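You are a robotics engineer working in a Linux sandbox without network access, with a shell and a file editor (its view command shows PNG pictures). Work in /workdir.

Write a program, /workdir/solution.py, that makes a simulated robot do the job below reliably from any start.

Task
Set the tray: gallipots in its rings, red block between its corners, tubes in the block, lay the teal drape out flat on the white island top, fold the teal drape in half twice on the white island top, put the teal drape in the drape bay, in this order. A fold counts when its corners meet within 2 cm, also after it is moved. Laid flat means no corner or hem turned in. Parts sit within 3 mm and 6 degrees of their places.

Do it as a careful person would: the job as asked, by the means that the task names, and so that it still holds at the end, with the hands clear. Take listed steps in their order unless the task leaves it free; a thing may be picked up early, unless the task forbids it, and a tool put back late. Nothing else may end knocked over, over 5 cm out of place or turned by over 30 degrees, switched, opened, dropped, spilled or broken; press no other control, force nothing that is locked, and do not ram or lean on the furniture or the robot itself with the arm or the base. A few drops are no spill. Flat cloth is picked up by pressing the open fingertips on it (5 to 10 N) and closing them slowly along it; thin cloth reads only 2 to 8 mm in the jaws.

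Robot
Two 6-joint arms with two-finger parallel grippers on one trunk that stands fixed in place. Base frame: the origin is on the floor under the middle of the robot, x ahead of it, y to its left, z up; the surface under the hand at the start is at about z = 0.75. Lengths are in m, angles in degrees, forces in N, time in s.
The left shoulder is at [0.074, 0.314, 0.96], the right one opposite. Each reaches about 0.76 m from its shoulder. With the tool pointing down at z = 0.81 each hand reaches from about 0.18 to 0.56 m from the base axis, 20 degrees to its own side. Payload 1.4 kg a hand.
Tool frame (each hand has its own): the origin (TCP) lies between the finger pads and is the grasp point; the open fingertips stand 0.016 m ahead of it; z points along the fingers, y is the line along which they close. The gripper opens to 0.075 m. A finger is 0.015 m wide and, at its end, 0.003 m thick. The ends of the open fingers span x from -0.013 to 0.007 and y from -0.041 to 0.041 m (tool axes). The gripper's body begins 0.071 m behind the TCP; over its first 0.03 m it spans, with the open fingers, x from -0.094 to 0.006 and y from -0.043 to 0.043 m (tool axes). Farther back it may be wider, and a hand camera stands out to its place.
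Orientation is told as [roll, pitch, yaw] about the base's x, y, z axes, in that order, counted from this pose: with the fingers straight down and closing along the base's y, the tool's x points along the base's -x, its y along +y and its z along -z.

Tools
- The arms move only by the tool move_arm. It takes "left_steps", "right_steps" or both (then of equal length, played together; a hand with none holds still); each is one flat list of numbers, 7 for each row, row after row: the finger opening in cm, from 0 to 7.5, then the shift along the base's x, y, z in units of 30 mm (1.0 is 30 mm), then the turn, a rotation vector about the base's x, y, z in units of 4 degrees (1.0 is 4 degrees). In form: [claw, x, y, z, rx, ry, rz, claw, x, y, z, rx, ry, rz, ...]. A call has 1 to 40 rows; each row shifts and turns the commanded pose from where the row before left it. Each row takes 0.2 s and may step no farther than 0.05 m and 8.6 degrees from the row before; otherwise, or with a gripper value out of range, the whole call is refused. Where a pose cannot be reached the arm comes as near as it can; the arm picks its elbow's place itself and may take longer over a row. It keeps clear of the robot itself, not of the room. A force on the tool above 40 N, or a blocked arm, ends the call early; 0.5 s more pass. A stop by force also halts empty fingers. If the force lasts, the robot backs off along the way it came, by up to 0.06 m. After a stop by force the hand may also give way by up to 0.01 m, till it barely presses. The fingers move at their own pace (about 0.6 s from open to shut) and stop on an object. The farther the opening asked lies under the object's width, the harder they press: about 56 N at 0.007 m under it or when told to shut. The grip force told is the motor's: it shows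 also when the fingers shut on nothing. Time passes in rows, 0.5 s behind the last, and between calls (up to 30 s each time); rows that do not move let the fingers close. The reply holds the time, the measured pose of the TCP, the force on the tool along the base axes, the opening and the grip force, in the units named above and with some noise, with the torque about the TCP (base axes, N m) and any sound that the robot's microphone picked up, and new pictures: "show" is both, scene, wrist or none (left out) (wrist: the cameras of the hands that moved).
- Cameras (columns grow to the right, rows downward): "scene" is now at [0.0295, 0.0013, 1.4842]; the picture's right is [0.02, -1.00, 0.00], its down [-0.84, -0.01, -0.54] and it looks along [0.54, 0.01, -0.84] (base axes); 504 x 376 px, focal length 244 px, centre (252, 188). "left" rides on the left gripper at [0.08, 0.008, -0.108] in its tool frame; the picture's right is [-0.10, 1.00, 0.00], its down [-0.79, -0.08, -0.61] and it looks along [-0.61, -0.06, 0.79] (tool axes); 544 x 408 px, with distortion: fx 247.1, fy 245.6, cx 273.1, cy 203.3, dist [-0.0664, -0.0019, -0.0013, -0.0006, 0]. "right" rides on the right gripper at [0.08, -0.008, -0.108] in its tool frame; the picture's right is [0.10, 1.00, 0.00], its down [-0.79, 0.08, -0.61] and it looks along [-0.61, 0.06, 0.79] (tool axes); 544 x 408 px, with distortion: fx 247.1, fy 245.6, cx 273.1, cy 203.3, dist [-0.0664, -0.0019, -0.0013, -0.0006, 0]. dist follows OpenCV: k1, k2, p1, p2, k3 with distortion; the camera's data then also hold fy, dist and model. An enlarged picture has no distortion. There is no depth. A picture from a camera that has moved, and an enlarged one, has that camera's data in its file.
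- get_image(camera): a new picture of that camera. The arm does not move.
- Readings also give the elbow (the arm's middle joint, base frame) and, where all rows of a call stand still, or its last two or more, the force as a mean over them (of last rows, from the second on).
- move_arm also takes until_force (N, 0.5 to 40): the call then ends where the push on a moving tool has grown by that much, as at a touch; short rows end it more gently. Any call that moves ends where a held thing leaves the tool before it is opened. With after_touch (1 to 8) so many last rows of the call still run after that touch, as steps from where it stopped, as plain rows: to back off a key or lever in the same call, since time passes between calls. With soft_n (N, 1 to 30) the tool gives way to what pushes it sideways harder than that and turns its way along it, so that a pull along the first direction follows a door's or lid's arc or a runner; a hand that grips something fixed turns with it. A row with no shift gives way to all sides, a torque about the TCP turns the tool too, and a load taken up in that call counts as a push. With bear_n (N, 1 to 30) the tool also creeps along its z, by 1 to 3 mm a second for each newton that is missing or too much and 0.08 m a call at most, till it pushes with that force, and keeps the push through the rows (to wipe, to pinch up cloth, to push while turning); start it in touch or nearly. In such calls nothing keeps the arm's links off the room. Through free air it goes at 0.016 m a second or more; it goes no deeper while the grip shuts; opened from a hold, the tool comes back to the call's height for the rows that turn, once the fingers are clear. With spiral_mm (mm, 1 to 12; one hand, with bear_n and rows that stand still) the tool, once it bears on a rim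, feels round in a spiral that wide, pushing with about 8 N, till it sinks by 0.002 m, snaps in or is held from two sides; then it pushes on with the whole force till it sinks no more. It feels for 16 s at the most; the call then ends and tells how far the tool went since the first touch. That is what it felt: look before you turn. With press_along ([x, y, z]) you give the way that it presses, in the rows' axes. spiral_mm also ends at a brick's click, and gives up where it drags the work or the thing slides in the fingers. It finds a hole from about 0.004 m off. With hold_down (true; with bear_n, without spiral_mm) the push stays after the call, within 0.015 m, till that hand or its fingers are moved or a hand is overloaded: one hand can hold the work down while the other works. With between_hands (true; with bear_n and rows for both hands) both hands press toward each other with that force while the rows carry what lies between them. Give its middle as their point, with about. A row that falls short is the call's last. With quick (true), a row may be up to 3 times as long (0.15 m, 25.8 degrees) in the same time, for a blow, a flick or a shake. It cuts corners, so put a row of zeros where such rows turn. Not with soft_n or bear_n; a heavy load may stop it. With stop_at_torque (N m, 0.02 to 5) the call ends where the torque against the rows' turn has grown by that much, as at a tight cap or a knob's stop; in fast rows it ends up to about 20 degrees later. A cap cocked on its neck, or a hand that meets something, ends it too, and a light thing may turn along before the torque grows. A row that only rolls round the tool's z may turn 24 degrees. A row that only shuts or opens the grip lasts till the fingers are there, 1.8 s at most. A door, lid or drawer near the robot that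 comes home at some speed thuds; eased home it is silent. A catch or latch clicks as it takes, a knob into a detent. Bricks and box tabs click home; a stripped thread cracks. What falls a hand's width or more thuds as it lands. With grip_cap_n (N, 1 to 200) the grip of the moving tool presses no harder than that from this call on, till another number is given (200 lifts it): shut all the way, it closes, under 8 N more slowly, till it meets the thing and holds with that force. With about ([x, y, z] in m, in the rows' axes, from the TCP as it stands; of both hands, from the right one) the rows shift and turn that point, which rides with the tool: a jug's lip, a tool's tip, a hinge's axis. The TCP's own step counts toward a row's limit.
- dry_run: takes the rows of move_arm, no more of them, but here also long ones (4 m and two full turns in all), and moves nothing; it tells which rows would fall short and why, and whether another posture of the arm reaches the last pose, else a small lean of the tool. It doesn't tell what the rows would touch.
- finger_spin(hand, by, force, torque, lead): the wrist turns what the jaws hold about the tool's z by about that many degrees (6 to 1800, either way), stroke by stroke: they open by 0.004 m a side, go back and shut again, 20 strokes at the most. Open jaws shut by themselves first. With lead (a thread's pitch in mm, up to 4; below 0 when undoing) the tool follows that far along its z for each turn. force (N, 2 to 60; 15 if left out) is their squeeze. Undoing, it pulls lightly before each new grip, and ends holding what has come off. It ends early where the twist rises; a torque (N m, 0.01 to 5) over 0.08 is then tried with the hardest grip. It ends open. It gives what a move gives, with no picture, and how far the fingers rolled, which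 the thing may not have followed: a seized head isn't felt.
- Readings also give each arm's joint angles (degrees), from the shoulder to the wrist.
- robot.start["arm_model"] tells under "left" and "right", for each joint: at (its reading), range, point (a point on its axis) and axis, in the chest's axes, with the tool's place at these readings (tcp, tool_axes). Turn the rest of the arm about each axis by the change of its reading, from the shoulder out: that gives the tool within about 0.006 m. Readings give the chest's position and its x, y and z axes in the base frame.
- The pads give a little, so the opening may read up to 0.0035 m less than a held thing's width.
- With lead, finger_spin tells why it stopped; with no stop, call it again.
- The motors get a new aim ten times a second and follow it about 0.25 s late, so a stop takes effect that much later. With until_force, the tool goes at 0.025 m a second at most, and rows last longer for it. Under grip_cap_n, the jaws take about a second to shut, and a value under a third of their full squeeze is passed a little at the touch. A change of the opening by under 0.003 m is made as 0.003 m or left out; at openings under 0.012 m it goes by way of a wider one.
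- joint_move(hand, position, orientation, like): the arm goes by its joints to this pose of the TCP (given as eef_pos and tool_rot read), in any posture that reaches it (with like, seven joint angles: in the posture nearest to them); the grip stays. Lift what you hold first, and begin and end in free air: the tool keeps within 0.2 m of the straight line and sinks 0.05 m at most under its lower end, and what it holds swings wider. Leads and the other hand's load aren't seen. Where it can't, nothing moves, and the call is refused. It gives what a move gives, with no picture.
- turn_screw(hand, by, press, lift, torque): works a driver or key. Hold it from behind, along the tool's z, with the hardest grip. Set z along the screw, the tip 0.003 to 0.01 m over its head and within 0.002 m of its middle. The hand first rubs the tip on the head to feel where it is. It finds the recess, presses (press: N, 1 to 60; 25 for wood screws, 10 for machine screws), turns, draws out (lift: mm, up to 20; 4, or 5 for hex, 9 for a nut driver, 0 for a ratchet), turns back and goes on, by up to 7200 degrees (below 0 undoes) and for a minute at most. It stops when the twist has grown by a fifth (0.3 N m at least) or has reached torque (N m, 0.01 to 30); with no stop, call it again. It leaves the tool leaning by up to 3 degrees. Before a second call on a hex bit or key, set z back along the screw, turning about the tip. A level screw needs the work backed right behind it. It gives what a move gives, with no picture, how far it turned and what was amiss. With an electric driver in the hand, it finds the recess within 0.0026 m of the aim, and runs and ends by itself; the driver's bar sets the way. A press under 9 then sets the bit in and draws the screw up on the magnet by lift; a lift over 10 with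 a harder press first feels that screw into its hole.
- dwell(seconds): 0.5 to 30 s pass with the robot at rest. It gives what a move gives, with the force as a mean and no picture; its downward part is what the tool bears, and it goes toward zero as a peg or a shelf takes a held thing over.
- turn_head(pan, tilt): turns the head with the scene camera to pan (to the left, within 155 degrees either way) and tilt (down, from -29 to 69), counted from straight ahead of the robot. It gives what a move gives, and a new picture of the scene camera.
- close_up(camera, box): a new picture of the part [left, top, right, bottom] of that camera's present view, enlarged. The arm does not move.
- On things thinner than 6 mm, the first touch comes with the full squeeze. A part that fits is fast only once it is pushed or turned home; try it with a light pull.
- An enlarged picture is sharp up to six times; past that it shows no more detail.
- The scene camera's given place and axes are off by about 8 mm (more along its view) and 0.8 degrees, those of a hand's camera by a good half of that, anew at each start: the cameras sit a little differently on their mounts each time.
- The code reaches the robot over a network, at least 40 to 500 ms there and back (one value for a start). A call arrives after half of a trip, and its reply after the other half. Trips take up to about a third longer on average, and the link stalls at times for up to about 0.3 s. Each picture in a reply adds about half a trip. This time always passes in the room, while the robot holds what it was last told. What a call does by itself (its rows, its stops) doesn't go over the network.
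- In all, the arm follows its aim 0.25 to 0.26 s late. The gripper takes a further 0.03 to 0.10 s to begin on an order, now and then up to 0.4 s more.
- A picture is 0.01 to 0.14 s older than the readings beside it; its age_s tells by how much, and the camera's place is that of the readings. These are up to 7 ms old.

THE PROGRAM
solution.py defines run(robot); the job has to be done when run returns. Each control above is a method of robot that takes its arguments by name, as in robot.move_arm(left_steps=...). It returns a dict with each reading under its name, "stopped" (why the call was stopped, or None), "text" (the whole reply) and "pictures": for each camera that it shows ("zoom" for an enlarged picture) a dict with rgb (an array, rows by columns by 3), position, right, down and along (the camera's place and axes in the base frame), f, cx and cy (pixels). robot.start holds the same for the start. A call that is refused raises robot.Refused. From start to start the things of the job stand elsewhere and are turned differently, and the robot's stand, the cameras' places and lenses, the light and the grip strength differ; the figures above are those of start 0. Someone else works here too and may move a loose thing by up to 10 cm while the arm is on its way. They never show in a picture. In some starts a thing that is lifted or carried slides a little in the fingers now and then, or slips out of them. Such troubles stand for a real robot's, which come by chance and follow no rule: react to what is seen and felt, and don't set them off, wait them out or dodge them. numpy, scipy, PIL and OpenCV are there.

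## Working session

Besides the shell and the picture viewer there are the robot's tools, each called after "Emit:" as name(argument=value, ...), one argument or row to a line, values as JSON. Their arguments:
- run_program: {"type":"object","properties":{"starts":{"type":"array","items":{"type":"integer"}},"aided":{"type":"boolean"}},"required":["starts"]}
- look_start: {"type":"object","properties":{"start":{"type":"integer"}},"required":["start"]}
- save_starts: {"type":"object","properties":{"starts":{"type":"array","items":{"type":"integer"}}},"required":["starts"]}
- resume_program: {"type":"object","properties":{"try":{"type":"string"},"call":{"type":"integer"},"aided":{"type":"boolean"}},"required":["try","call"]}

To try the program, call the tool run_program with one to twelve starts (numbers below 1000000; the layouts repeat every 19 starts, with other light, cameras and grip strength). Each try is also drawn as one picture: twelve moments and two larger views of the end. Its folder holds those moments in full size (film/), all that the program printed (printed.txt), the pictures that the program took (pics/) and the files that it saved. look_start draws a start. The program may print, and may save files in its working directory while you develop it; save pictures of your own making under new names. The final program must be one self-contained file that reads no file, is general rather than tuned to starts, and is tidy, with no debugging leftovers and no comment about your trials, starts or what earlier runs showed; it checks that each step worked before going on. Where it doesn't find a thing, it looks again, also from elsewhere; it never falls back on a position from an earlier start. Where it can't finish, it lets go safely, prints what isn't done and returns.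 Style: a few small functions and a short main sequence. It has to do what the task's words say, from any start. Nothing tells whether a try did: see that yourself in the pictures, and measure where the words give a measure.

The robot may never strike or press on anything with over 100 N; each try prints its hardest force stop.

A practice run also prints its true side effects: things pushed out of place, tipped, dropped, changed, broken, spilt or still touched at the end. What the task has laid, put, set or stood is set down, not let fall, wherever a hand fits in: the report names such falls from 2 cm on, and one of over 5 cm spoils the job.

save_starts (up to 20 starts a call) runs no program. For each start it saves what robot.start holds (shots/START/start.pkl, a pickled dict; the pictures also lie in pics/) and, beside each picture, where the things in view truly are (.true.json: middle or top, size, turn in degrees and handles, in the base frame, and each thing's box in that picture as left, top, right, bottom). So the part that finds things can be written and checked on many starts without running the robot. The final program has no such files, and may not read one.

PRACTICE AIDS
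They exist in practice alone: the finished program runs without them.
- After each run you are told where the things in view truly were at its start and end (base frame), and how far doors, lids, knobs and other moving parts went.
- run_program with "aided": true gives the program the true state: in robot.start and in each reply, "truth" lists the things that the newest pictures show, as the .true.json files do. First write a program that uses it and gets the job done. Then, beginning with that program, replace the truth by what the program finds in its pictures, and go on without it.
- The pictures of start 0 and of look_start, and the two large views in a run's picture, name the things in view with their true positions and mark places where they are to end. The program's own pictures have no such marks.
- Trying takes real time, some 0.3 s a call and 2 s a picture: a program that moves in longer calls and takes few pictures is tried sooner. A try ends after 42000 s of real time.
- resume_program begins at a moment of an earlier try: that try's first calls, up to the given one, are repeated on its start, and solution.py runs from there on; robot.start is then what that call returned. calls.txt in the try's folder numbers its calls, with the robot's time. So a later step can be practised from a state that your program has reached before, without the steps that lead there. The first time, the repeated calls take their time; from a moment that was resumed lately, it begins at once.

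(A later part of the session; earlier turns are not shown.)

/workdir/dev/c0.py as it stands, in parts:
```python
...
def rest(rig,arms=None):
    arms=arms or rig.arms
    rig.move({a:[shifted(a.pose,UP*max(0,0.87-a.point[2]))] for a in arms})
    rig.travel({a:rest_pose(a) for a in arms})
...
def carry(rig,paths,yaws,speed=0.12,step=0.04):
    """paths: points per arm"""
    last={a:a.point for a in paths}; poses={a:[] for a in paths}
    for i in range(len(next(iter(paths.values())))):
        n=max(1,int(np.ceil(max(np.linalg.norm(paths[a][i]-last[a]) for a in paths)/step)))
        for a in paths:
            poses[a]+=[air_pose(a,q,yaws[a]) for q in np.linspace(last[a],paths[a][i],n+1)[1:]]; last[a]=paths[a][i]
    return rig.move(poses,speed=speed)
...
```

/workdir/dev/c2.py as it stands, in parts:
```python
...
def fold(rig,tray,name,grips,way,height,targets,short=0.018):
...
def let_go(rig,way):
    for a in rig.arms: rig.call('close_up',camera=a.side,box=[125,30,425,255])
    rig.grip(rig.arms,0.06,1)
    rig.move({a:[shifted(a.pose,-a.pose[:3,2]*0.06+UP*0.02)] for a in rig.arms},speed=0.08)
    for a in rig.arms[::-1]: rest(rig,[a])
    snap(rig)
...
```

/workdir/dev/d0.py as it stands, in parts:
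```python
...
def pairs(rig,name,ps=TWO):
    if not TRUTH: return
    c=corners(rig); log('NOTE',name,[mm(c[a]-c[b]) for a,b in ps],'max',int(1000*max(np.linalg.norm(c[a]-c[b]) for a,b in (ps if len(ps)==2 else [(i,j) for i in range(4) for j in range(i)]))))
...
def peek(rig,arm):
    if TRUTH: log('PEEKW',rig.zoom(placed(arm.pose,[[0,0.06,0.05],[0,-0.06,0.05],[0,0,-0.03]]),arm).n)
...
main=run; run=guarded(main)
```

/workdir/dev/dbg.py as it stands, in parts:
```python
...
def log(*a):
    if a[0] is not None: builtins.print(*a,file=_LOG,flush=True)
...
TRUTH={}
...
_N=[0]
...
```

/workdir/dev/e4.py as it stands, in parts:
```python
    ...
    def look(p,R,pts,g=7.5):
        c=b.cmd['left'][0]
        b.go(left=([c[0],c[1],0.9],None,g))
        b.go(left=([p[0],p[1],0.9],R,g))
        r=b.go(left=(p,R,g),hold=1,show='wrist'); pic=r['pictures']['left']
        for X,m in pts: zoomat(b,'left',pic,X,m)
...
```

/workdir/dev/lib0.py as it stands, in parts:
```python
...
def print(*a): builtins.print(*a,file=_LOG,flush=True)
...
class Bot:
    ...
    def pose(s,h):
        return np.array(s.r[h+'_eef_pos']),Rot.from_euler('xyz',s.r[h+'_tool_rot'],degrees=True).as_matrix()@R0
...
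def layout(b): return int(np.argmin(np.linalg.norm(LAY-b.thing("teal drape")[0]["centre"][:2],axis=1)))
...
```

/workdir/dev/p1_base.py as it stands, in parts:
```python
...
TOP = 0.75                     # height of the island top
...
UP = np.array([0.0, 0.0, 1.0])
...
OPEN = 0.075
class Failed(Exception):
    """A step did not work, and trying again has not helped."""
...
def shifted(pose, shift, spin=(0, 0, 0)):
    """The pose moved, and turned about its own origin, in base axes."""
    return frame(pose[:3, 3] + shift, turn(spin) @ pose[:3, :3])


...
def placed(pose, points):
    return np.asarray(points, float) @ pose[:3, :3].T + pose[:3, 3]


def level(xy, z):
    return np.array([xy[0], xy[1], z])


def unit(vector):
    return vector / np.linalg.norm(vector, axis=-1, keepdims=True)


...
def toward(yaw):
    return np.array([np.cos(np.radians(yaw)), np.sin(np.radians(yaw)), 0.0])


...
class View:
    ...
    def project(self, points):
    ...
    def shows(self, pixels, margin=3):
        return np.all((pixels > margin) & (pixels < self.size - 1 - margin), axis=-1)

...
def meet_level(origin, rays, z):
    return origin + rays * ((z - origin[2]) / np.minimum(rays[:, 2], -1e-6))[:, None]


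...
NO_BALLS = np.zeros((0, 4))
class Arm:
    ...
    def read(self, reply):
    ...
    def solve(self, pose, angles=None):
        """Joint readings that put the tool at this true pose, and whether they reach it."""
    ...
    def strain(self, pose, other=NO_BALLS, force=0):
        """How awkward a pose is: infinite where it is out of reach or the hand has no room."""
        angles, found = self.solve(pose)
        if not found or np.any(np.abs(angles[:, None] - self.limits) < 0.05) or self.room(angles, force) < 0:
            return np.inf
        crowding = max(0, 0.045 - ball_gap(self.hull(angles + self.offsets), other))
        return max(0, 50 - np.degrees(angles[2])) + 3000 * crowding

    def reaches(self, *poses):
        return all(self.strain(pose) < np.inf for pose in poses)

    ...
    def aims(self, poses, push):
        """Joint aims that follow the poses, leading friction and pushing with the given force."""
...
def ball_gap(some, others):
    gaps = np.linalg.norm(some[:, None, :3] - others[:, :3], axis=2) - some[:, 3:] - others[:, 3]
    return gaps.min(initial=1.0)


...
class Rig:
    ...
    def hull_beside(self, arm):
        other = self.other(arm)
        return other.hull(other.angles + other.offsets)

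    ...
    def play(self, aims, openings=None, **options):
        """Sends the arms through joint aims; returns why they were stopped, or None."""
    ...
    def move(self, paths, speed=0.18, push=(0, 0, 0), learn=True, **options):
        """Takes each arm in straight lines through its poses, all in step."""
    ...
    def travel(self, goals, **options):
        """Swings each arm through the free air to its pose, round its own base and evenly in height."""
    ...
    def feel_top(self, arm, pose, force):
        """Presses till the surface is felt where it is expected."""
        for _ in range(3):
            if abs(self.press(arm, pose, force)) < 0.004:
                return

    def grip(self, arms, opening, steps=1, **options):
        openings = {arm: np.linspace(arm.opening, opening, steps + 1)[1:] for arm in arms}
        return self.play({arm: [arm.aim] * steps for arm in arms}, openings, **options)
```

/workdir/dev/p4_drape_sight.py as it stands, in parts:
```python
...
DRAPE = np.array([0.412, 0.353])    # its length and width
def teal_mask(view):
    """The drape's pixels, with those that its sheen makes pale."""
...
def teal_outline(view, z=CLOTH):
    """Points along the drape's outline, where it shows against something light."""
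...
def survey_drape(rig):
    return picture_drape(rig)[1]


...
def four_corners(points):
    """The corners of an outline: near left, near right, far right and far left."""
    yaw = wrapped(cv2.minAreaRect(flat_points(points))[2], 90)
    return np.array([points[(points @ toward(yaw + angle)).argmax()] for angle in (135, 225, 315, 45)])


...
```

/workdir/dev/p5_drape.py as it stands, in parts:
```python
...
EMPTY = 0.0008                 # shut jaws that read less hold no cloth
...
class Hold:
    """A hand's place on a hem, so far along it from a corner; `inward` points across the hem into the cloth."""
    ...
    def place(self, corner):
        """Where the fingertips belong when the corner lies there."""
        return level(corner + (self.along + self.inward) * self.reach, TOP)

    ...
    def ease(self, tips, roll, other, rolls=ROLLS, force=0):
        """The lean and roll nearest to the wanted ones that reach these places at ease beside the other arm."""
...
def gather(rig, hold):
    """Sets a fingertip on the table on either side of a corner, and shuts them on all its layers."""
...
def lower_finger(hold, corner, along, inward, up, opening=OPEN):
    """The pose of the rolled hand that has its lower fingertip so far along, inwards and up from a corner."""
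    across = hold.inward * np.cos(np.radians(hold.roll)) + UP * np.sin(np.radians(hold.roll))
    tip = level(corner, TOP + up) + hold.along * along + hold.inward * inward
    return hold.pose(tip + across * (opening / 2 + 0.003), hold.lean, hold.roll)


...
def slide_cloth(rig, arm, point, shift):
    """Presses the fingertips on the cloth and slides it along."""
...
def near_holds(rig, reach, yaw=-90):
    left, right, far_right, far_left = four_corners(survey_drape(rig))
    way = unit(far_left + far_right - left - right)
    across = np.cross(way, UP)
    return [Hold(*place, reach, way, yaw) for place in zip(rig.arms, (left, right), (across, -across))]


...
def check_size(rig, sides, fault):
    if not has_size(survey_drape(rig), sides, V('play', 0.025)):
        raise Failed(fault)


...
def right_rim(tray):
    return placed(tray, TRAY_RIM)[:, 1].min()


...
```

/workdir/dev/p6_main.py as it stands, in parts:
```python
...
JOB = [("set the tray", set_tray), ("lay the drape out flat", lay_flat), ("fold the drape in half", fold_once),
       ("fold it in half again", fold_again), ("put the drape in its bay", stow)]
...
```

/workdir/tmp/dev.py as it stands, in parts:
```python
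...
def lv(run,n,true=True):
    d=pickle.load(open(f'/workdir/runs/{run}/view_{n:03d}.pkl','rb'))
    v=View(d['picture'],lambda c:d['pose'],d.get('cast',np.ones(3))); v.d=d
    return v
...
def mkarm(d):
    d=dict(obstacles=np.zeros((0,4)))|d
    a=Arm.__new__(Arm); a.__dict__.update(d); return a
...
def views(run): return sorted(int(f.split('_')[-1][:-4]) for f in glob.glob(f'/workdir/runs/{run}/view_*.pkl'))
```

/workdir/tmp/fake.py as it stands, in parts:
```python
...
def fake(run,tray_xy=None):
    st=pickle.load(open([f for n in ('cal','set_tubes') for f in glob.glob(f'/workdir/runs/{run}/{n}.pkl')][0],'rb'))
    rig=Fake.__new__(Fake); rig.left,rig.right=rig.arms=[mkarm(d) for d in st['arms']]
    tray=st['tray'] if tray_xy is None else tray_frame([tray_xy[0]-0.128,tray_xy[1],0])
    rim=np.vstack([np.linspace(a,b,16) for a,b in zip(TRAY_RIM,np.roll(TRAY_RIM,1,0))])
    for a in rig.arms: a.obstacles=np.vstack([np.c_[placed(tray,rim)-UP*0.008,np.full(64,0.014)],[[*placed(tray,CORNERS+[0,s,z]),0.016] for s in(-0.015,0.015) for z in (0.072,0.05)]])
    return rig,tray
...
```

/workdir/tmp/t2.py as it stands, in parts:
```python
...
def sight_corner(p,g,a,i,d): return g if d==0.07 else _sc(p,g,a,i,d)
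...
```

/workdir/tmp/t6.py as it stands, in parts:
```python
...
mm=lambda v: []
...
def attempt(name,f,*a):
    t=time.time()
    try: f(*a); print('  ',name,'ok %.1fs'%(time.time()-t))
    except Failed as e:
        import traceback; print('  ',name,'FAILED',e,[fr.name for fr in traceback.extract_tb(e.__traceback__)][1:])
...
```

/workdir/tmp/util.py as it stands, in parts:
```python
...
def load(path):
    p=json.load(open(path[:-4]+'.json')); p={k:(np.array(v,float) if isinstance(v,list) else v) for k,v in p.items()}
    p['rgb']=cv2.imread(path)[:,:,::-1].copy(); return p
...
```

```bash
cd /workdir && cat > tmp/hem.py <<'E'
# hem.py RUN.. : 3D shape of the lifted near hem before each first right trace
exec(open('/workdir/tmp/dev.py').read())
import re
side='l' if '-l' in sys.argv else 'r'
for d in sum([sorted(glob.glob(f'/workdir/runs/{r}_*'),key=lambda s:int(s.split('start')[1])) for r in sys.argv[1:] if r[0]!='-'],[]):
    run=d.split('/')[-1]; L=open(d+'/log.txt').read()
    m=re.search(r'PEEK (\d+)\nNOTE trace '+side+r' (.*)',L)
    if not m: continue
    n=int(m[1]); V=views(run); k=[x for x in V if x>n][0]
    h,w=lv(run,n),lv(run,k)
    res=re.search(r'traced '+side+r' (\S+)[\s\S]*?NOTE t (.*) max',L[m.end():])
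    P=teal_outline(h); s=1 if side=='r' else -1
    along,inward=toward(90)*s,toward(0)
    c=P[(P@(along+inward)).argmin()]
    seen=sight_corner(teal_outline(w),c,along,inward,0.05)
    if seen is None or not w.d['side']: print(run,'no'); continue
    mask=teal_mask(w).astype(np.float32); out=[]
    for a in (0.03,0.05,0.07,0.09,0.11,0.13,0.15):
        zs=np.arange(-0.005,0.09,0.001); best=None
        rays=P-h.origin
        for z in zs:
            Q=meet_level(h.origin,rays,TOP+z)+(seen-c)
            sel=Q[(abs((Q-seen)@along-a)<0.002)&(Q[:,0]<seen[0]+0.12)]
            if len(sel)<1: continue
            q=sel[sel[:,0].argmin()]
            px=w.project(q[None])
            if w.shows(px)[0] and mask[int(px[0,1]),int(px[0,0])]>0: best=(round((q-seen)[0]*1000),round(z*1000)); break
        out.append(best)
    o=h.d['arms'][0 if side=='r' else 1]; tip=placed(o,[0,0,0.016])-c
    print(run[:3],run[9:].rjust(2),' '.join('   -   ' if b is None else f'{b[0]:3d},{b[1]:2d} ' for b in out),'| hand',(tip*1000).round().astype(int),m[2][:14],'->',res and res[1],res and res[2].split('], ')[1])
E
python3 tmp/hem.py 094 095 096
```

```text
096 20  14,-5   27,-5   44,-5   58, 1  113,-5   63,79     -    | hand [ 61 131  81] 0.125 -24.0 54 -> 0.0016 [-1, 5, 2]]
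096 21   8, 0   14, 8   17,19   33,19   46,19     -       -    | hand [ 60 153  78] 0.11 -24.0 54  -> 0.0019 [23, 63, -9]]
096 23   9,-4   19,-5   27, 1   37, 7   64, 0   94,17     -    | hand [ 58 141  82] 0.125 -24.0 54 -> 0.0 [0, 7, 5]]
096 26   7,-2   14,-1   20, 4   26, 9   25,25   48,17     -    | hand [ 47 147  77] 0.095 -24.0 54 -> 0.0017 [11, 43, -16]]
096 28   6, 1   15, 6   26, 9   38,10   46,15     -       -    | hand [ 52 155  78] 0.095 -24.0 54 -> 0.0025 [-3, 3, 5]]
096 29  10,-5   23,-5   34,-1   42, 6   54,11  102,-4     -    | hand [ 69 140  79] 0.095 -24.0 54 -> 0.0019 [15, 51, -7]]
096 33   4,-1   11,-1   23,-4   30, 2   45,-1   93,-4     -    | hand [ 49 146  77] 0.095 -24.0 54 -> 0.0 [16, 19, 18]]
096 35  17,-5   30,-5   45,-5   62,-5   96,-5     -       -    | hand [ 69 126  78] 0.095 -30.0 48 -> 0.0 [0, -15, 9]]
096 36  12,-5   19, 0   41,-4   57, 0   87,-5   76,40     -    | hand [ 53 140  79] 0.125 -24.0 54 -> 0.0024 [2, 1, 0]]
```

```bash
cd /workdir && grep -n -E "PEEK |NOTE trace|traced|NOTE t " runs/095_start20/log.txt runs/094_start0/log.txt | cut -c1-150; sed -n '/^def trace_hem/,/^def carry/p' runs/095_start20/solution.py; grep -n -A4 "^def raised" runs/09[45]_start20/solution.py runs/094_start0/solution.py runs/093_start0/solution.py 2>/dev/null
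```

```text
runs/095_start20/log.txt:387:PEEK 215
runs/095_start20/log.txt:444:PEEK 250
runs/095_start20/log.txt:485:PEEK 283
runs/095_start20/log.txt:486:NOTE trace right -30.0 48 9 [373, -269]
runs/095_start20/log.txt:493:NOTE trace corner [-17, -15]
runs/095_start20/log.txt:497:NOTE key traced r 0.0
runs/095_start20/log.txt:502:NOTE t [[-3, -3, 10], [16, -12, 11]] max 22
runs/095_start20/log.txt:507:PEEK 298
runs/095_start20/log.txt:508:NOTE trace right -24.0 54 22 [380, -258]
runs/095_start20/log.txt:513:NOTE trace corner [-12, -15]
runs/095_start20/log.txt:517:NOTE key traced r 0.0
runs/095_start20/log.txt:522:NOTE t [[-4, -4, 9], [21, -7, 7]] max 23
runs/095_start20/log.txt:527:PEEK 311
runs/095_start20/log.txt:528:NOTE trace right -24.0 54 56 [387, -257]
runs/095_start20/log.txt:533:NOTE trace corner [-13, -16]
runs/095_start20/log.txt:537:NOTE key traced r 0.0018
runs/095_start20/log.txt:542:NOTE t [[-4, -4, 9], [18, -13, 17]] max 27
runs/095_start20/log.txt:548:PEEK 325
runs/095_start20/log.txt:549:NOTE trace right -24.0 54 82 [413, -274]
runs/095_start20/log.txt:554:NOTE trace corner [-20, -10]
runs/095_start20/log.txt:558:NOTE key traced r 0.0034
runs/095_start20/log.txt:563:NOTE t [[-3, -3, 9], [10, -5, 1]] max 11
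runs/094_start0/log.txt:68:PEEK 54
runs/094_start0/log.txt:124:PEEK 88
runs/094_start0/log.txt:166:PEEK 122
runs/094_start0/log.txt:167:NOTE trace right -18.0 54 2 [387, -266]
runs/094_start0/log.txt:172:NOTE trace corner [-13, -10]
runs/094_start0/log.txt:176:NOTE key traced r 0.0023
runs/094_start0/log.txt:181:NOTE t [[-4, 2, 9], [1, 0, 1]] max 10
runs/094_start0/log.txt:192:PEEK 139
runs/094_start0/log.txt:193:NOTE trace left 18.0 54 2 [367, -105]
runs/094_start0/log.txt:198:NOTE trace corner [1, -2]
runs/094_start0/log.txt:202:NOTE key traced l 0.002
runs/094_start0/log.txt:207:NOTE t [[-4, 2, 10], [2, -1, -4]] max 10
runs/094_start0/log.txt:236:PEEK 167
runs/094_start0/log.txt:292:PEEK 216
def trace_hem(rig, hold, loose_layers):
    """Slips a finger under the hem that the other hand holds up, runs it along to the corner and shuts the jaws."""
    arm, widths = hold.arm, np.r_[np.arange(0.075, 0.012, -0.01), 0]
    beside = [(0.01, -0.02, 0.05), (0.01, -0.02, 0.005), (0.09, -0.02, 0.002)]
    tilts = [(lean * np.sign(hold.along[1]), roll) for lean in (0, -12, -18, -24, -30) for roll in (54, 48, 42, 36)]

    def poses(steps):
        return [lower_finger(hold, corner, *step) for step in steps]

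    def strain(tilt):
        hold.lean, hold.roll = tilt
        worst = max(arm.strain(pose, rig.hull_beside(arm)) for pose in poses(beside + under + shut[-1:]))
        return worst + 0.1 * abs(hold.lean) - hold.roll
    for depth in (0.028, 0.034, 0.04, 0.034):
        under = [(0.095, depth + 0.01, 0.002), (0.02, depth, 0)]
        shut = [(0.02, depth, 0.007 * (1 - width / OPEN), width) for width in widths]
        points, arm.opening, hold.yaw = survey_drape(rig), OPEN, -90
        corner = points[(points @ (hold.along + hold.inward)).argmin()]
        hold.lean, hold.roll = min(tilts, key=strain)
        log('PEEK', _N[0]); log('NOTE trace', arm.side, hold.lean, hold.roll, round(min(999, strain((hold.lean, hold.roll)) + 54)), mm(corner[:2]))
        rig.travel({arm: poses(beside)[0]})
        rig.feel_top(arm, shifted(poses(beside)[0], -0.05 * UP), 4)
        seen = sight_corner(teal_outline(rig.look(arm)), corner, hold.along, hold.inward, 0.05)
        log('NOTE trace corner', None if seen is None else mm(seen - corner)[:2])
        corner = corner if seen is None else seen
        if strain((hold.lean, hold.roll)) == np.inf:
            hold.lean, hold.roll = min(tilts, key=strain)
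        rig.move({arm: poses(beside[1:] + under[:1])}, speed=0.07, learn=False)
        rig.move({arm: poses(under[1:])}, speed=0.05, push=-1.5 * UP)
        if rig.play({arm: arm.aims(poses(shut), np.zeros(3))}, {arm: widths}):
            rig.grip([arm], 0)
        log('NOTE key traced', arm.side[0], arm.width); peek(rig, arm); pairs(rig, 't')
        if arm.width > EMPTY and not (loose_layers and layer_left_behind(rig, arm)):
            hold.reach, hold.taken, hold.start = 0.023, 0.014, level(hold.tip, TOP)
            return
        arm.opening = 0.02
        rig.move({arm: poses([(0.02, depth, 0.007, 0.02), (0.02, -0.015, 0.012, 0.02), (0.02, -0.015, 0.08, 0.02)])}, speed=0.06)
        rest(rig, [arm])
    raise Failed("the drape's corner could not be taken between the fingers")


def carry(rig, ways, tilts=None, speed=0.12, push=(0, 0, 0)):
runs/095_start20/solution.py:1650:def raised(hold, height):
runs/095_start20/solution.py-1651-    """Where a hand holds its corner up so that the hem slopes down to the other corner."""
runs/095_start20/solution.py-1652-    return hold.start + hold.along * height ** 2 / V('give', 0.3) + (UP + hold.inward * 0.1) * height
runs/095_start20/solution.py-1653-
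runs/095_start20/solution.py-1654-
--
runs/094_start0/solution.py:1648:def raised(hold, height):
runs/094_start0/solution.py-1649-    """Where a hand holds its corner up so that the hem slopes down to the other corner."""
runs/094_start0/solution.py-1650-    return hold.start + hold.along * height ** 2 / V('give', 0.3) + (UP + hold.inward * V('lift_in', 0.1)) * height
runs/094_start0/solution.py-1651-
runs/094_start0/solution.py-1652-
--
runs/093_start0/solution.py:1601:def raised(hold, height):
runs/093_start0/solution.py-1602-    """Where a hand holds its corner up so that the hem slopes down to the other corner."""
runs/093_start0/solution.py-1603-    return hold.start + hold.along * height ** 2 / V('give', 0.3) + (UP + hold.inward * V('lift_in', 0.1)) * height
runs/093_start0/solution.py-1604-
runs/093_start0/solution.py-1605-
```

```bash
cd /workdir && sed -i "s/NOTE trace '+side+r' (.\*)'/NOTE trace '+side+r'\\\\w* (.*)'/" tmp/hem.py && python3 tmp/hem.py 093 094 095; python3 tmp/hem.py -l 094 095 096
```

```text
093  0  -3, 9   -4,15    2,17   22,-4   36,-5     -       -    | hand [ 39 146  77] -24 42 41 -> None None
093  1   4,-1    7,-5   17,-5   34,-5   49,-5   84,-5     -    | hand [ 47 143  68] -24 42 56 -> None None
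093  2   6,-2   12,-3   21,-3   30, 1   42, 0   58,-4     -    | hand [ 42 147  78] -24 48 8 -> None None
094  0  10,-5   24,-5   41,-5   60,-5   68,-5   76,-5   80,-5  | hand [  45 -130   70] 18.0 54 2 [367 -> 0.002 [2, -1, -4]]
094  3  13,-5   28,-5   47,-5   66,-5   87,-5   99,-5   92,-5  | hand [  64 -113   71] 24.0 54 2 [362 -> 0.0019 [1, 5, 1]]
094_start4 no
094_start5 no
094  7  13,-5   28,-5   43,-5   58,-5   74,-5   91,-5   94,-5  | hand [  58 -129   73] 24.0 54 2 [372 -> 0.0018 [1, -4, -4]]
094  9  22,-5   40,-5   60,-5   76,-5   81,-5   90,-5   83,-5  | hand [  53 -122   66] 30.0 54 3 [362 -> 0.0019 [2, 4, 3]]
094 12   6,-5   13,-5   24,-5   33,-5   46,-5   58,-5   71,-5  | hand [  39 -143   70] 12.0 54 1 [359 -> 0.0017 [1, -3, 0]]
094 14    -     12,-5   22,-2   35,-5   49,-5   55,-5   69,-5  | hand [  25 -133   72] 24.0 48 8 [368 -> 0.0029 [2, 13, -3]]
094 15   7,-5   18,-5   32,-5   45,-5   58,-5   72,-5   89,-5  | hand [  53 -127   71] 24.0 54 7 [365 -> 0.002 [2, -5, 1]]
095_start25 no
095 29   7,-5   16,-5   29,-5   42,-5   56,-5   69,-5   84,-5  | hand [  38 -143   74] 12.0 54 1 [374 -> 0.0025 [2, 11, 1]]
095 32  12,-5   25,-5   43,-5   61,-5   79,-5   99,-5  119,-2  | hand [  68 -125   75] 12.0 54 2 [364 -> 0.0019 [1, 5, 11]]
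095 33    -       -     12,-5   23,-5   33,-5   45,-5   58,-5  | hand [  29 -139   70] 24.0 54 2 [382 -> 0.0024 [1, 6, -9]]
095 34  14,-5   29,-5   50,-5   62,-5   72,-5   80,-5   91,-5  | hand [  49 -131   68] 24.0 54 2 [369 -> 0.0014 [2, 2, 2]]
095 35   8,-5   15,-5   34,-5   54,-5   80,-5  102,-5  112,-5  | hand [  29 -119   74] 30.0 54 3 [383 -> 0.0025 [20, 91, -35]]
096 20    -       -       -     14,-5   29,-5   41,-5   53,-5  | hand [  27 -160   72] 0.125 30.0 54  -> 0.0025 [1, 4, 2]]
096_start21 no
096 23  47,-5   67,-5   84,-5  100,-5   99,-5   92,-5     -    | hand [ 62 -72  71] 0.095 30.0 54  -> 0.0019 [4, -1, 42]]
096 26   6,-5   19,-5   33,-5   46,-5   57,-5   65,-5   82,-5  | hand [  47 -161   74] 0.125 24.0 54  -> 0.0025 [31, 7, -72]]
096 28  17,-5   33,-5   48,-5   65,-5   72,-5   83,-5   92,-5  | hand [  43 -137   70] 0.095 30.0 48  -> 0.0 [2, 2, 3]]
096_start29 no
096_start36 noTraceback (most recent call last):
  File "/workdir/tmp/hem.py", line 9, in <module>
    n=int(m[1]); V=views(run); k=[x for x in V if x>n][0]
                                 ~~~~~~~~~~~~~~~~~~~~~^^^
IndexError: list index out of range
```

```bash
cd /workdir
cat tmp/t6.py | head -40; cat > tmp/t7.py <<'E'
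exec(open('/workdir/tmp/dev.py').read())
def log(*a): pass
st=pickle.load(open('/workdir/runs/096_start26/turned.pkl','rb'))
L,R=[mkarm(d) for d in st['arms']]
for a in (L,R): a.offsets=a.offsets*0
cl,cr=np.array([0.42,-0.125,TOP]),np.array([0.405,-0.32,TOP])
al=unit(cr-cl); inw=np.cross(UP,al)
def test(holder,ht,tracer,z):
    h=Hold(holder,cl if holder is L else cr,al if holder is L else -al,0.02,inw,ht[0])
    tip=h.place(h.corner)+UP*z+h.along*0.008
    p=h.pose(tip,*ht[1:]); s=holder.strain(p)
    hull=holder.hull(holder.solve(p)[0])
    t=Hold(tracer,cr if holder is L else cl,-h.along,0.02,inw,-90); out=[]
    for g in (0.04,0.05,0.06):
        best=(-9,None)
        for lean in (0,-12,-18,-24,-30,-36):
            for roll in (54,48):
                t.lean,t.roll=lean*np.sign(t.along[1]),roll
                e=(tip-t.corner)@t.along-g
                ps=[lower_finger(t,t.corner,e,i,0.007) for i in (-0.03,0.035)]
                if tracer.reaches(*ps,lower_finger(t,t.corner,0.01,-0.032,0),lower_finger(t,t.corner,0.02,0.028,0.007,0)):
                    best=max(best,(round(1000*min(ball_gap(tracer.hull(tracer.solve(q)[0]),hull) for q in ps)),(lean,roll)))
        out.append(best)
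    print(holder.side,ht,z,'strain',round(min(s,999)),out)
for ht in [(-90,42,0),(-90,42,12),(-90,42,24),(-90,48,-6),(-90,36,36)]:
    test(L,ht,R,0.05)
for ht in [(90,42,0),(90,42,-12),(90,36,-24),(45,42,0),(68,42,-12),(-90,-48,-6),(-90,-42,12),(-90,-42,24)]:
    test(R,ht,L,0.05)
E
python3 tmp/t7.py
```

```text
exec(open('/workdir/tmp/fake.py').read())
Fake.call=lambda s,*a,**k: None
Fake.zoom=lambda s,*a,**k: FV()
import os; P=eval(os.environ.get("PP","{}")); FREE=[0]; _N=[0]
def V(n,d): return P.get(n,d)
hang=layer_left_behind=unroll_hem=corners=pairs=note_release=note_free=peek=stage=mm=check_size=lambda *a: None
mm=lambda v: []
_sc=sight_corner
def sight_corner(p,g,a,i,d): return g if sys._getframe(1).f_code.co_name in('fold','free_corners') else _sc(p,g,a,i,d)
def attempt(name,f,*a):
    t=time.time()
    try: f(*a); print('  ',name,'ok %.1fs'%(time.time()-t))
    except Failed as e:
        import traceback; print('  ',name,'FAILED',e,[fr.name for fr in traceback.extract_tb(e.__traceback__)][1:])
def log(*a):
    if a[0] and 'gather' in a[0]: print(a[1],a[4],end=' ')
    if a[0]=='NOTE trace': print(*a[1:],end=' ')
for run,xy in (('036_start14',(.428,.08)),('036_start5',(.478,.13)),('036_start17',(.428,.23)),('036_start5',(.478,.23))):
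    print('\n',run,xy); y0=xy[1]-.13
    nr=max(.24,xy[0]-.203)
    for name,f,c in (('spread',spread,rect(.3,y0-.09,.21,.353)),('fold1',fold_once,rect(max(.262,xy[0]-.202),y0-.037,.41,.353)),('turn',turn_strip,rect(nr,y0-.037,.205,.353)),('fold2',fold_strip,rect(.385,min(y0-.1,-.065)+.001,.353,.205)),
        ('press2',lambda r,t:press_crease(r),rect(.28,y0-.1,.17,.205)),('stow',stow,rect(xy[0]+.045,y0-.07,.177,.205))):
        if sys.argv[1:] and name not in sys.argv[1:]: continue
        rig,tray=fake(run,xy); CL[0]=c; attempt(name,f,rig,tray)
left (-90, 42, 0) 0.05 strain 0 [(31, (-24, 54)), (38, (-30, 48)), (45, (-30, 48))]
left (-90, 42, 12) 0.05 strain 0 [(20, (-30, 48)), (28, (-30, 48)), (36, (-30, 48))]
left (-90, 42, 24) 0.05 strain 0 [(12, (-30, 48)), (21, (-30, 48)), (29, (-30, 48))]
left (-90, 48, -6) 0.05 strain 0 [(42, (-30, 48)), (49, (-30, 48)), (56, (-30, 48))]
left (-90, 36, 36) 0.05 strain 0 [(0, (-30, 48)), (9, (-30, 48)), (18, (-30, 48))]
right (90, 42, 0) 0.05 strain 0 [(31, (-36, 54)), (40, (-36, 54)), (49, (-36, 54))]
right (90, 42, -12) 0.05 strain 0 [(35, (-36, 54)), (44, (-36, 54)), (53, (-36, 54))]
right (90, 36, -24) 0.05 strain 999 [(35, (-36, 54)), (43, (-36, 54)), (51, (-36, 54))]
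right (45, 42, 0) 0.05 strain 0 [(20, (-36, 54)), (29, (-36, 54)), (38, (-36, 54))]
right (68, 42, -12) 0.05 strain 0 [(31, (-36, 54)), (40, (-36, 54)), (48, (-36, 54))]
right (-90, -48, -6) 0.05 strain 0 [(70, (-36, 54)), (80, (-36, 54)), (90, (-36, 54))]
right (-90, -42, 12) 0.05 strain 0 [(51, (-36, 54)), (60, (-36, 54)), (68, (-36, 54))]
right (-90, -42, 24) 0.05 strain 0 [(44, (-36, 54)), (53, (-36, 54)), (62, (-36, 54))]
```

```bash
cd /workdir && sed -i 's/t=Hold(tracer,cr if holder is L else cl,-h.along,0.02,inw,-90)/t=Hold(tracer,cr if holder is L else cl,-h.along,0.02,inw,-90 if tracer is L else 90)/; s/t.lean,t.roll=lean\*np.sign(t.along\[1\]),roll/t.lean,t.roll=-lean,roll/' tmp/t7.py && python3 tmp/t7.py | head -5; cat >> tmp/t7.py <<'E'
t=Hold(R,cr,-al,0.02,inw,90)
for x in (0.39,0.405,0.43):
  for y in (-0.28,-0.32,-0.36):
    t.corner=np.array([x,y,TOP]); ok=[]
    for lean in (0,12,24,30,36):
        t.lean,t.roll=lean,54
        ps=[lower_finger(t,t.corner,*s) for s in ((0.12,-0.03,0.007),(0.12,0.035,0.007),(0.01,-0.032,0),(0.02,0.028,0.007,0))]
        ok.append(''.join('+' if R.reaches(p) else '-' for p in ps))
    print(x,y,ok,np.degrees(R.solve(ps[1])[0]).round())
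E
python3 tmp/t7.py | tail -9
```

```text
left (-90, 42, 0) 0.05 strain 0 [(31, (-36, 54)), (40, (-36, 54)), (49, (-36, 54))]
left (-90, 42, 12) 0.05 strain 0 [(27, (-36, 54)), (37, (-36, 54)), (46, (-36, 54))]
left (-90, 42, 24) 0.05 strain 0 [(25, (-36, 54)), (35, (-36, 54)), (44, (-36, 54))]
left (-90, 48, -6) 0.05 strain 0 [(39, (-36, 54)), (48, (-36, 54)), (57, (-36, 54))]
left (-90, 42, 0) 0.05 strain 0 [(31, (-36, 54)), (40, (-36, 54)), (49, (-36, 54))]
left (-90, 42, 12) 0.05 strain 0 [(27, (-36, 54)), (37, (-36, 54)), (46, (-36, 54))]
left (-90, 42, 24) 0.05 strain 0 [(25, (-36, 54)), (35, (-36, 54)), (44, (-36, 54))]
left (-90, 48, -6) 0.05 strain 0 [(39, (-36, 54)), (48, (-36, 54)), (57, (-36, 54))]Traceback (most recent call last):
  File "/workdir/tmp/t7.py", line 26, in <module>
    test(L,ht,R,0.05)
    ~~~~^^^^^^^^^^^^^
  File "/workdir/tmp/t7.py", line 22, in test
    best=max(best,(round(1000*min(ball_gap(tracer.hull(tracer.solve(q)[0]),hull) for q in ps)),(lean,roll)))
TypeError: '>' not supported between instances of 'tuple' and 'NoneType'
Traceback (most recent call last):
  File "/workdir/tmp/t7.py", line 26, in <module>
    test(L,ht,R,0.05)
    ~~~~^^^^^^^^^^^^^
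  File "/workdir/tmp/t7.py", line 22, in test
    best=max(best,(round(1000*min(ball_gap(tracer.hull(tracer.solve(q)[0]),hull) for q in ps)),(lean,roll)))
TypeError: '>' not supported between instances of 'tuple' and 'NoneType'
```

```bash
cd /workdir && sed -i 's/best=(-9,None)/best=(-99,())/' tmp/t7.py && python3 tmp/t7.py | tail -9
```

```text
0.39 -0.28 ['++++', '++-+', '++-+', '++-+', '-+-+'] [ 16.  34. 153. -66.  72. -77.]
0.39 -0.32 ['++-+', '++-+', '++-+', '-+-+', '-+++'] [  8.  33. 154. -65.  64. -82.]
0.39 -0.36 ['++-+', '++-+', '-+-+', '-+++', '-+-+'] [ -1.  32. 155. -62.  57. -88.]
0.405 -0.28 ['++++', '++-+', '++-+', '++-+', '++++'] [ 16.  35. 149. -64.  71. -78.]
0.405 -0.32 ['++++', '++-+', '++-+', '++++', '++++'] [  7.  34. 151. -62.  64. -82.]
0.405 -0.36 ['++++', '++-+', '++++', '++++', '++-+'] [ -1.  33. 151. -59.  57. -88.]
0.43 -0.28 ['++++', '++++', '++++', '++++', '++++'] [ 14.  36. 143. -59.  70. -78.]
0.43 -0.32 ['++++', '++++', '++++', '++++', '++++'] [  7.  35. 145. -58.  63. -83.]
0.43 -0.36 ['++++', '++++', '++++', '++++', '++-+'] [ -1.  34. 145. -55.  57. -88.]
```

```bash
cd /workdir && cat tmp/fake.py | head -60; cat tmp/f2.py; cat dev/p6_main.py
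```

```text
# kinematics-only harness: exec() it, then rig,tray=fake('036_start14'); CL[0]= corner list
exec(open('/workdir/tmp/dev.py').read())
import time
def log(*a):
    if VERB[0]: print(*a)
VERB=[False]; CL=[None]; STAT={}
def probe(*a): pass
def dump(*a,**k): pass
class FV:
    def refresh(s): pass
def outline_of(c): return np.vstack([np.linspace(a,b,200) for a,b in zip(c,np.roll(c,-1,0))])
def teal_outline(view,z=CLOTH): return outline_of(np.array([level(p,CLOTH) for p in CL[0]]))
def survey_drape(rig): return teal_outline(None)
class Fake(Rig):
    def look(s,arm=None): return FV()
    def play(s,aims,openings=None,**o):
        c=s.clearance(aims); fn=sys._getframe(1); names=[]
        while fn: names.append(fn.f_code.co_name); fn=fn.f_back
        names='<'.join(n for n in names[:5] if n not in('move','<module>'))
        if c<0.03: print('   clearance %.3f'%c,names)
        for a,L in aims.items():
            pushing=np.abs(L[-1]-a.goal).max()>0.015 if hasattr(a,'goal') else False
            for q in L:
                h=a.hull(q)[:len(HAND_BALLS)]; st=(np.abs(h[:,:3])-h[:,3:]-[.17,.44,.852]).max(1).min()
                t=a.hull(q+a.offsets); ob=ball_gap(t,a.obstacles)
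                if st<0 or (ob<-0.002 and not pushing): print('   %s stand %.3f obstacle %.3f'%(a.side,st,ob),names); break
            j3=np.degrees(min(q[2] for q in L))
            if j3<38: print('   %s J3 %.0f'%(a.side,j3),names)
            a.aim=L[-1]; a.angles=a.goal.copy(); a.told=a.forward(a.angles)[0]
            if openings: a.opening=openings[a][-1]
            a.width=max(a.opening,0.002)
def fake(run,tray_xy=None):
    st=pickle.load(open([f for n in ('cal','set_tubes') for f in glob.glob(f'/workdir/runs/{run}/{n}.pkl')][0],'rb'))
    rig=Fake.__new__(Fake); rig.left,rig.right=rig.arms=[mkarm(d) for d in st['arms']]
    tray=st['tray'] if tray_xy is None else tray_frame([tray_xy[0]-0.128,tray_xy[1],0])
    rim=np.vstack([np.linspace(a,b,16) for a,b in zip(TRAY_RIM,np.roll(TRAY_RIM,1,0))])
    for a in rig.arms: a.obstacles=np.vstack([np.c_[placed(tray,rim)-UP*0.008,np.full(64,0.014)],[[*placed(tray,CORNERS+[0,s,z]),0.016] for s in(-0.015,0.015) for z in (0.072,0.05)]])
    return rig,tray
def rect(x,y,lx,ly,yaw=0): return [np.array([x,y,0])+toward(yaw)*a+toward(yaw-90)*b for a,b in((0,0),(0,ly),(lx,ly),(lx,0))]
import sys,re,glob,ast,numpy as np
for r in sys.argv[1:]:
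  for d in sorted(glob.glob(f'/workdir/runs/{r}*'),key=lambda s:int(s.split('start')[1])):
    L=open(d+'/log.txt').read().split('\n')
    e=[i for i,l in enumerate(L) if l.startswith('NOTE fold_again') or l.startswith('NOTE fold_strip')]
    if not e: continue
    i=max(k for k in range(e[0]) if L[k].startswith('NOTE release'))
    dr=lambda k:np.array(ast.literal_eval(L[k][6:L[k].index(']]')+2]))
    pre=dr(max(k for k in range(i) if L[k].startswith('DRAPE'))); post=dr(max(k for k in range(e[0]) if L[k].startswith('DRAPE')))
    rel=ast.literal_eval(L[i][13:])
    fr=[l[10:].replace(' ','') for l in L[i-22:i] if l.startswith('NOTE free')]
    print(d.split('/')[-1],'D',pre[3][:2],'L',rel[0][0],rel[0][4],'R',rel[1][0],rel[1][4],'pre B',pre[1]-pre[3],'C',pre[2]-pre[3],'post B',post[1]-post[3],'C',post[2]-post[3],'dD',(post[3]-pre[3])[:2]); print('    ',fr)


# ---------------------------------------------------------------- the job

def give_up(rig):
    """Sets down whatever the hands hold, and takes them clear."""
    holding = [arm for arm in rig.arms if arm.opening == 0 and arm.width > EMPTY]
    steps = [lambda: rig.move({arm: [shifted(arm.pose, UP * min(0, TOP + 0.03 - arm.point[2]))] for arm in holding}, speed=0.06),
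             lambda: rig.grip(holding, OPEN)] * bool(holding)
    for step in steps + [lambda: withdraw(rig, rig.right), lambda: withdraw(rig, rig.left)]:
        try:
            step()
        except (Failed, rig.robot.Refused):
            for arm in rig.arms:
                arm.aim = arm.angles


JOB = [("set the tray", set_tray), ("lay the drape out flat", lay_flat), ("fold the drape in half", fold_once),
       ("fold it in half again", fold_again), ("put the drape in its bay", stow)]


def run(robot):
    rig, to_do = Rig(robot), list(JOB)
    try:
        tray = get_bearings(rig)
        while to_do:
            to_do[0][1](rig, tray)
            log(stage(rig, tray, to_do[0][1].__name__))
            del to_do[0]
    except (Failed, robot.Refused) as trouble:
        log(failed())
        give_up(rig)
        print(f"Stopped because {trouble}. Not done: {', '.join(name for name, _ in to_do)}.")
```

```bash
cd /workdir && cat > dev/e43.py <<'E'
JOB[0]=('x',set_tubes); P['play']=0.04
def trace_hem(rig, hold, holder):
    arm, widths, beside = hold.arm, np.r_[np.arange(0.075, 0.012, -0.01), 0], (0.01, -0.028, 0.05)
    ways = [(space, lean, roll) for space in (0.045, 0.055, 0.065, 0.075) for lean in (0, 12, 24, 30, 36) for roll in (54, 48, 42)]

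    def poses(*steps):
        return [lower_finger(hold, corner, *step) for step in steps]

    def way_in(space):
        far, aside = (holder.tip - corner) @ np.c_[hold.along, hold.inward]
        hem = (aside - holder.taken) * (far - space) / far
        return poses(*((far - space, hem + inward, up) for inward, up in ((-0.028, 0.015), (-0.01, 0.007), (depth + 0.004, 0.007))))

    def strain(way):
        space, hold.lean, hold.roll = way
        worst = max(arm.strain(pose, rig.hull_beside(arm)) for pose in way_in(space) + poses((*beside[:2], 0), shut[-1]))
        return worst + 0.1 * hold.lean - hold.roll + 1500 * space
    for depth in (0.028, 0.034, 0.04):
        shut = [(0.02, depth, 0.007 * (1 - width / OPEN), width) for width in widths]
        points, arm.opening, hold.yaw = survey_drape(rig), OPEN, np.copysign(90, hold.yaw)
        corner = points[(points @ (hold.along + hold.inward)).argmin()]
        space, hold.lean, hold.roll = min(ways, key=strain)
        log('PEEK', _N[0]); log('NOTE trace', arm.side[0], space, hold.lean, hold.roll, mm(corner[:2]), mm((holder.tip - corner) @ np.c_[hold.along, hold.inward]))
        rig.travel({arm: poses(beside)[0]})
        rig.feel_top(arm, poses((*beside[:2], 0))[0], 4)
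        seen = sight_corner(teal_outline(rig.look(arm)), corner, hold.along, hold.inward, 0.05)
        log('NOTE trace corner', None if seen is None else mm(seen - corner)[:2])
        corner = corner if seen is None else seen
        best = min(ways, key=strain)
        space, hold.lean, hold.roll = best if strain(best) < np.inf else (space, 24, 54)
        stopped = rig.move({arm: [shifted(arm.pose, UP * 0.015), *way_in(space)]}, speed=0.08, learn=False)
        if TRUTH: rig.look(arm); log('PEEKE', _N[0])
        stopped = stopped or rig.move({arm: poses((0.075, depth + 0.006, 0.001), shut[0])}, speed=0.05, push=-1.5 * UP)
        if not stopped:
            if TRUTH: rig.look(arm); log('PEEKC', _N[0])
            if rig.play({arm: arm.aims(poses(*shut), np.zeros(3))}, {arm: widths}):
                rig.grip([arm], 0)
            log('NOTE key traced', arm.side[0], arm.width); peek(rig, arm); pairs(rig, 't')
            if arm.width > EMPTY:
                hold.reach, hold.taken, hold.start = 0.023, 0.014, level(hold.tip, TOP)
                return
            arm.opening = 0.02
        rig.move({arm: [shifted(arm.pose, UP * up - hold.inward * back) for back, up in ((0, 0.008), (0.04, 0.013), (0.04, 0.08))]}, speed=0.06)
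        rest(rig, [arm])
    raise Failed("the drape's corner could not be taken between the fingers")

def raised(hold, height):
    return hold.start + hold.along * height ** 2 / 0.3 + UP * height

def take_end(rig):
    holds = left, right = near_holds(rig, 0.014, -45)
    right.yaw = 45
    first, second = holds if P['mode'] == 'C' else holds[::-1]
    s = np.sign(first.yaw)
    gather(rig, first)
    carry(rig, {first: [raised(first, height) for height in (0.02, 0.035, 0.048 if P['mode'] == 'C' else 0.055)]},
          [(s * yaw, 42, 0) for yaw in (55, 72, 90)], 0.1)
    trace_hem(rig, second, first)
    if P['mode'] != 'B':
        carry(rig, {first: [raised(first, 0.035), raised(first, 0.012)], second: [raised(second, 0.03), raised(second, 0.05)]},
              [[(s * 70, 36, 0), (-s * 90, 36, 30)], [(s * 45, 30, 0), (-s * 90, 42, 12)]], 0.08)
        let_go(rig, {first: first.tip}, 0.05)
        pairs(rig, 'g')
        trace_hem(rig, first, second)
    for hold in holds:
        hold.start = hold.place(hold.corner)
    return holds

def fold_strip(rig, tray):
    corners = four_corners(survey_drape(rig))
    slide_cloth(rig, rig.right, corners.mean(0), [0.412 - corners[:2, 0].min(), min(right_rim(tray) - 0.1, -0.12) - corners[0, 1], 0])
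    rest(rig, [rig.right])
    tilts = [[(-90, 24, roll), (90, 24, roll)] for roll in (24, 0, 0, 0, -24, -36)]
    ends = fold(rig, take_end(rig), DRAPE[1], 0.46, tilts, [(0.005, 0.021), (-0.005, 0.011)], 0.018)
    let_go(rig, ends, 0.04, [(0.02, 0.022), (0.035, 0.037)])
    check_size(rig, DRAPE[::-1] / 2, "the corners of the second fold do not meet")
#RUN
@guarded
def run(robot):
    P['mode'] = 'AACAB'[layout(robot) % 5]
    log('NOTE key mode', P['mode']); main(robot)
E
cat > tmp/t8.py <<'E'
# t8.py EXPERIMENT step : kinematics only, with an experiment's overrides
import sys; exp=sys.argv.pop(1)
src=open('/workdir/tmp/t6.py').read().replace("def attempt(","TRUTH={}; set_tubes=None; exec(open('/workdir/dev/%s.py').read().split('#RUN')[0])\ndef attempt("%exp,1)
exec(src)
E
for m in A B C; do echo == $m; PP="{'mode':'$m'}" python3 tmp/t8.py e43 fold2 2>&1 | grep -v '^$' | cut -c1-200; done
```

```text
== A
 036_start14 (0.428, 0.08)
r 42 l 0.075 36 42 [] []    left stand 0.090 obstacle -0.002 trace_hem<take_end<fold_strip<attempt
r 0.075 12 48 [] []    clearance 0.015 trace_hem<take_end<fold_strip<attempt
   clearance 0.025 trace_hem<take_end<fold_strip<attempt
   fold2 ok 5.1s
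 036_start5 (0.478, 0.13)
r 42 l 0.075 12 54 [] []    clearance 0.022 trace_hem<take_end<fold_strip<attempt
   left stand 0.095 obstacle -0.003 carry<take_end<fold_strip<attempt
r 0.055 36 54 [] []    fold2 ok 4.4s
 036_start17 (0.428, 0.23)
r 42 l 0.055 36 54 [] [] r 0.065 36 48 [] []    fold2 ok 4.4s
 036_start5 (0.478, 0.23)
r 42 l 0.055 36 54 [] [] r 0.065 36 48 [] []    fold2 ok 4.4s
== B
 036_start14 (0.428, 0.08)
r 42 l 0.075 36 42 [] []    left stand 0.090 obstacle -0.002 trace_hem<take_end<fold_strip<attempt
   fold2 ok 3.6s
 036_start5 (0.478, 0.13)
r 42 l 0.075 12 54 [] []    clearance 0.022 trace_hem<take_end<fold_strip<attempt
   fold2 ok 2.9s
 036_start17 (0.428, 0.23)
r 42 l 0.055 36 54 [] []    fold2 ok 2.8s
 036_start5 (0.478, 0.23)
r 42 l 0.055 36 54 [] []    fold2 ok 2.8s
== C
 036_start14 (0.428, 0.08)
l 36 r 0.075 12 48 [] []    clearance 0.019 trace_hem<take_end<fold_strip<attempt
   clearance 0.027 trace_hem<take_end<fold_strip<attempt
l 0.075 36 42 [] []    left stand 0.090 obstacle -0.002 trace_hem<take_end<fold_strip<attempt
   fold2 ok 5.4s
 036_start5 (0.478, 0.13)
l 36    left stand 0.137 obstacle -0.003 carry<take_end<fold_strip<attempt
r 0.055 36 48 [] []    left stand 0.153 obstacle -0.002 carry<take_end<fold_strip<attempt
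l 0.075 12 54 [] []    clearance 0.018 trace_hem<take_end<fold_strip<attempt
   clearance 0.028 trace_hem<take_end<fold_strip<attempt
   fold2 ok 4.6s
 036_start17 (0.428, 0.23)
l 42 r 0.055 36 48 [] [] l 0.055 36 54 [] []    fold2 ok 4.4s
 036_start5 (0.478, 0.23)
l 42 r 0.055 36 48 [] [] l 0.055 36 54 [] []    fold2 ok 4.4s
```

```bash
cd /workdir && cat > tmp/t7.py <<'E'
exec(open('/workdir/tmp/fake.py').read())
def test(rig,holder,ht,tracer,z,cl):
    L,R=rig.arms; al=toward(-96); inw=np.cross(UP,al); cr=cl+al*0.2
    h=Hold(holder,cl if holder is L else cr,al if holder is L else -al,0.02,inw,*ht[:2])
    tip=h.place(h.corner)+UP*z+h.along*0.008
    try: e=h.ease([tip],ht[2],NO_BALLS)
    except Failed: return 'unreach'
    p=h.pose(tip,*e)
    hull=holder.hull(holder.solve(p)[0]+holder.offsets); out=[]
    for yaw in ((-90,) if tracer is L else (90,-90)):
      t=Hold(tracer,cr if holder is L else cl,-h.along,0.02,inw,yaw)
      for g in (0.055,):
        best=(-99,())
        for lean in (0,12,18,24,30,36):
            for roll in (54,48):
                t.lean,t.roll=lean*np.sign(t.along[1]*yaw),roll
                en=(tip-t.corner)@t.along-g
                ps=[lower_finger(t,t.corner,en,i,0.007) for i in (-0.028,0.032)]
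                if tracer.reaches(*ps,lower_finger(t,t.corner,0.01,-0.028,0),lower_finger(t,t.corner,0.02,0.028,0.007,0)):
                    best=max(best,(round(1000*min(ball_gap(tracer.hull(tracer.solve(q)[0]+tracer.offsets),hull) for q in ps)),(lean,roll)))
        out.append(best)
    return ((int(e[0]),int(e[1])),*out)
for xy in ((.428,.08),(.478,.13),(.428,.13),(.428,.18)):
    rig,tray=fake('036_start14',xy); L,R=rig.arms
    for x in (0.42,0.44):
      for y in (-0.10,-0.125,-0.15,-0.175,-0.2):
        if not xy[1]-.30<y<xy[1]-.21: continue
        cl=np.array([x,y,TOP])
        print(xy,x,y,'Ltrace',test(rig,R,(90,54,0),L,0.055,cl),'Rtrace',test(rig,L,(-90,48,6),R,0.05,cl))
E
python3 tmp/t7.py
```

```text
(0.428, 0.08) 0.42 -0.15 Ltrace ((42, 0), (39, (30, 54))) Rtrace ((48, 6), (42, (30, 54)), (45, (30, 48)))
(0.428, 0.08) 0.42 -0.175 Ltrace ((36, 0), (-99, ())) Rtrace ((48, 6), (34, (24, 54)), (45, (30, 48)))
(0.428, 0.08) 0.42 -0.2 Ltrace ((30, 0), (-99, ())) Rtrace ((48, 12), (21, (18, 54)), (41, (30, 48)))
(0.428, 0.08) 0.44 -0.15 Ltrace ((42, 0), (39, (30, 54))) Rtrace ((48, 6), (49, (36, 54)), (45, (30, 48)))
(0.428, 0.08) 0.44 -0.175 Ltrace ((36, 0), (-99, ())) Rtrace ((48, 6), (42, (30, 54)), (45, (30, 48)))
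(0.428, 0.08) 0.44 -0.2 Ltrace ((36, -6), (-99, ())) Rtrace ((48, 12), (32, (24, 54)), (41, (30, 48)))
(0.478, 0.13) 0.42 -0.1 Ltrace ((54, 0), (23, (12, 54))) Rtrace ((48, 6), (49, (36, 54)), (45, (30, 48)))
(0.478, 0.13) 0.42 -0.125 Ltrace ((48, 0), (42, (30, 48))) Rtrace ((48, 6), (49, (36, 54)), (45, (30, 48)))
(0.478, 0.13) 0.42 -0.15 Ltrace ((42, 0), (47, (36, 54))) Rtrace ((48, 6), (42, (30, 54)), (45, (30, 48)))
(0.478, 0.13) 0.44 -0.1 Ltrace ((54, 0), (51, (30, 54))) Rtrace ((48, 6), (49, (36, 54)), (45, (30, 48)))
(0.478, 0.13) 0.44 -0.125 Ltrace ((48, 0), (45, (30, 54))) Rtrace ((48, 6), (49, (36, 54)), (45, (30, 48)))
(0.478, 0.13) 0.44 -0.15 Ltrace ((42, 0), (47, (36, 54))) Rtrace ((48, 6), (49, (36, 54)), (45, (30, 48)))
(0.428, 0.13) 0.42 -0.1 Ltrace ((54, 0), (50, (30, 54))) Rtrace ((48, 6), (49, (36, 54)), (45, (30, 48)))
(0.428, 0.13) 0.42 -0.125 Ltrace ((48, 0), (42, (30, 48))) Rtrace ((48, 6), (49, (36, 54)), (45, (30, 48)))
(0.428, 0.13) 0.42 -0.15 Ltrace ((42, 0), (47, (36, 54))) Rtrace ((48, 6), (42, (30, 54)), (45, (30, 48)))
(0.428, 0.13) 0.44 -0.1 Ltrace ((54, 0), (51, (30, 54))) Rtrace ((48, 6), (49, (36, 54)), (45, (30, 48)))
(0.428, 0.13) 0.44 -0.125 Ltrace ((48, 0), (45, (30, 54))) Rtrace ((48, 6), (49, (36, 54)), (45, (30, 48)))
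(0.428, 0.13) 0.44 -0.15 Ltrace ((42, 0), (47, (36, 54))) Rtrace ((48, 6), (49, (36, 54)), (45, (30, 48)))
(0.428, 0.18) 0.42 -0.1 Ltrace ((54, 0), (58, (36, 54))) Rtrace ((48, 6), (49, (36, 54)), (45, (30, 48)))
(0.428, 0.18) 0.44 -0.1 Ltrace ((54, 0), (58, (36, 54))) Rtrace ((48, 6), (49, (36, 54)), (45, (30, 48)))
```

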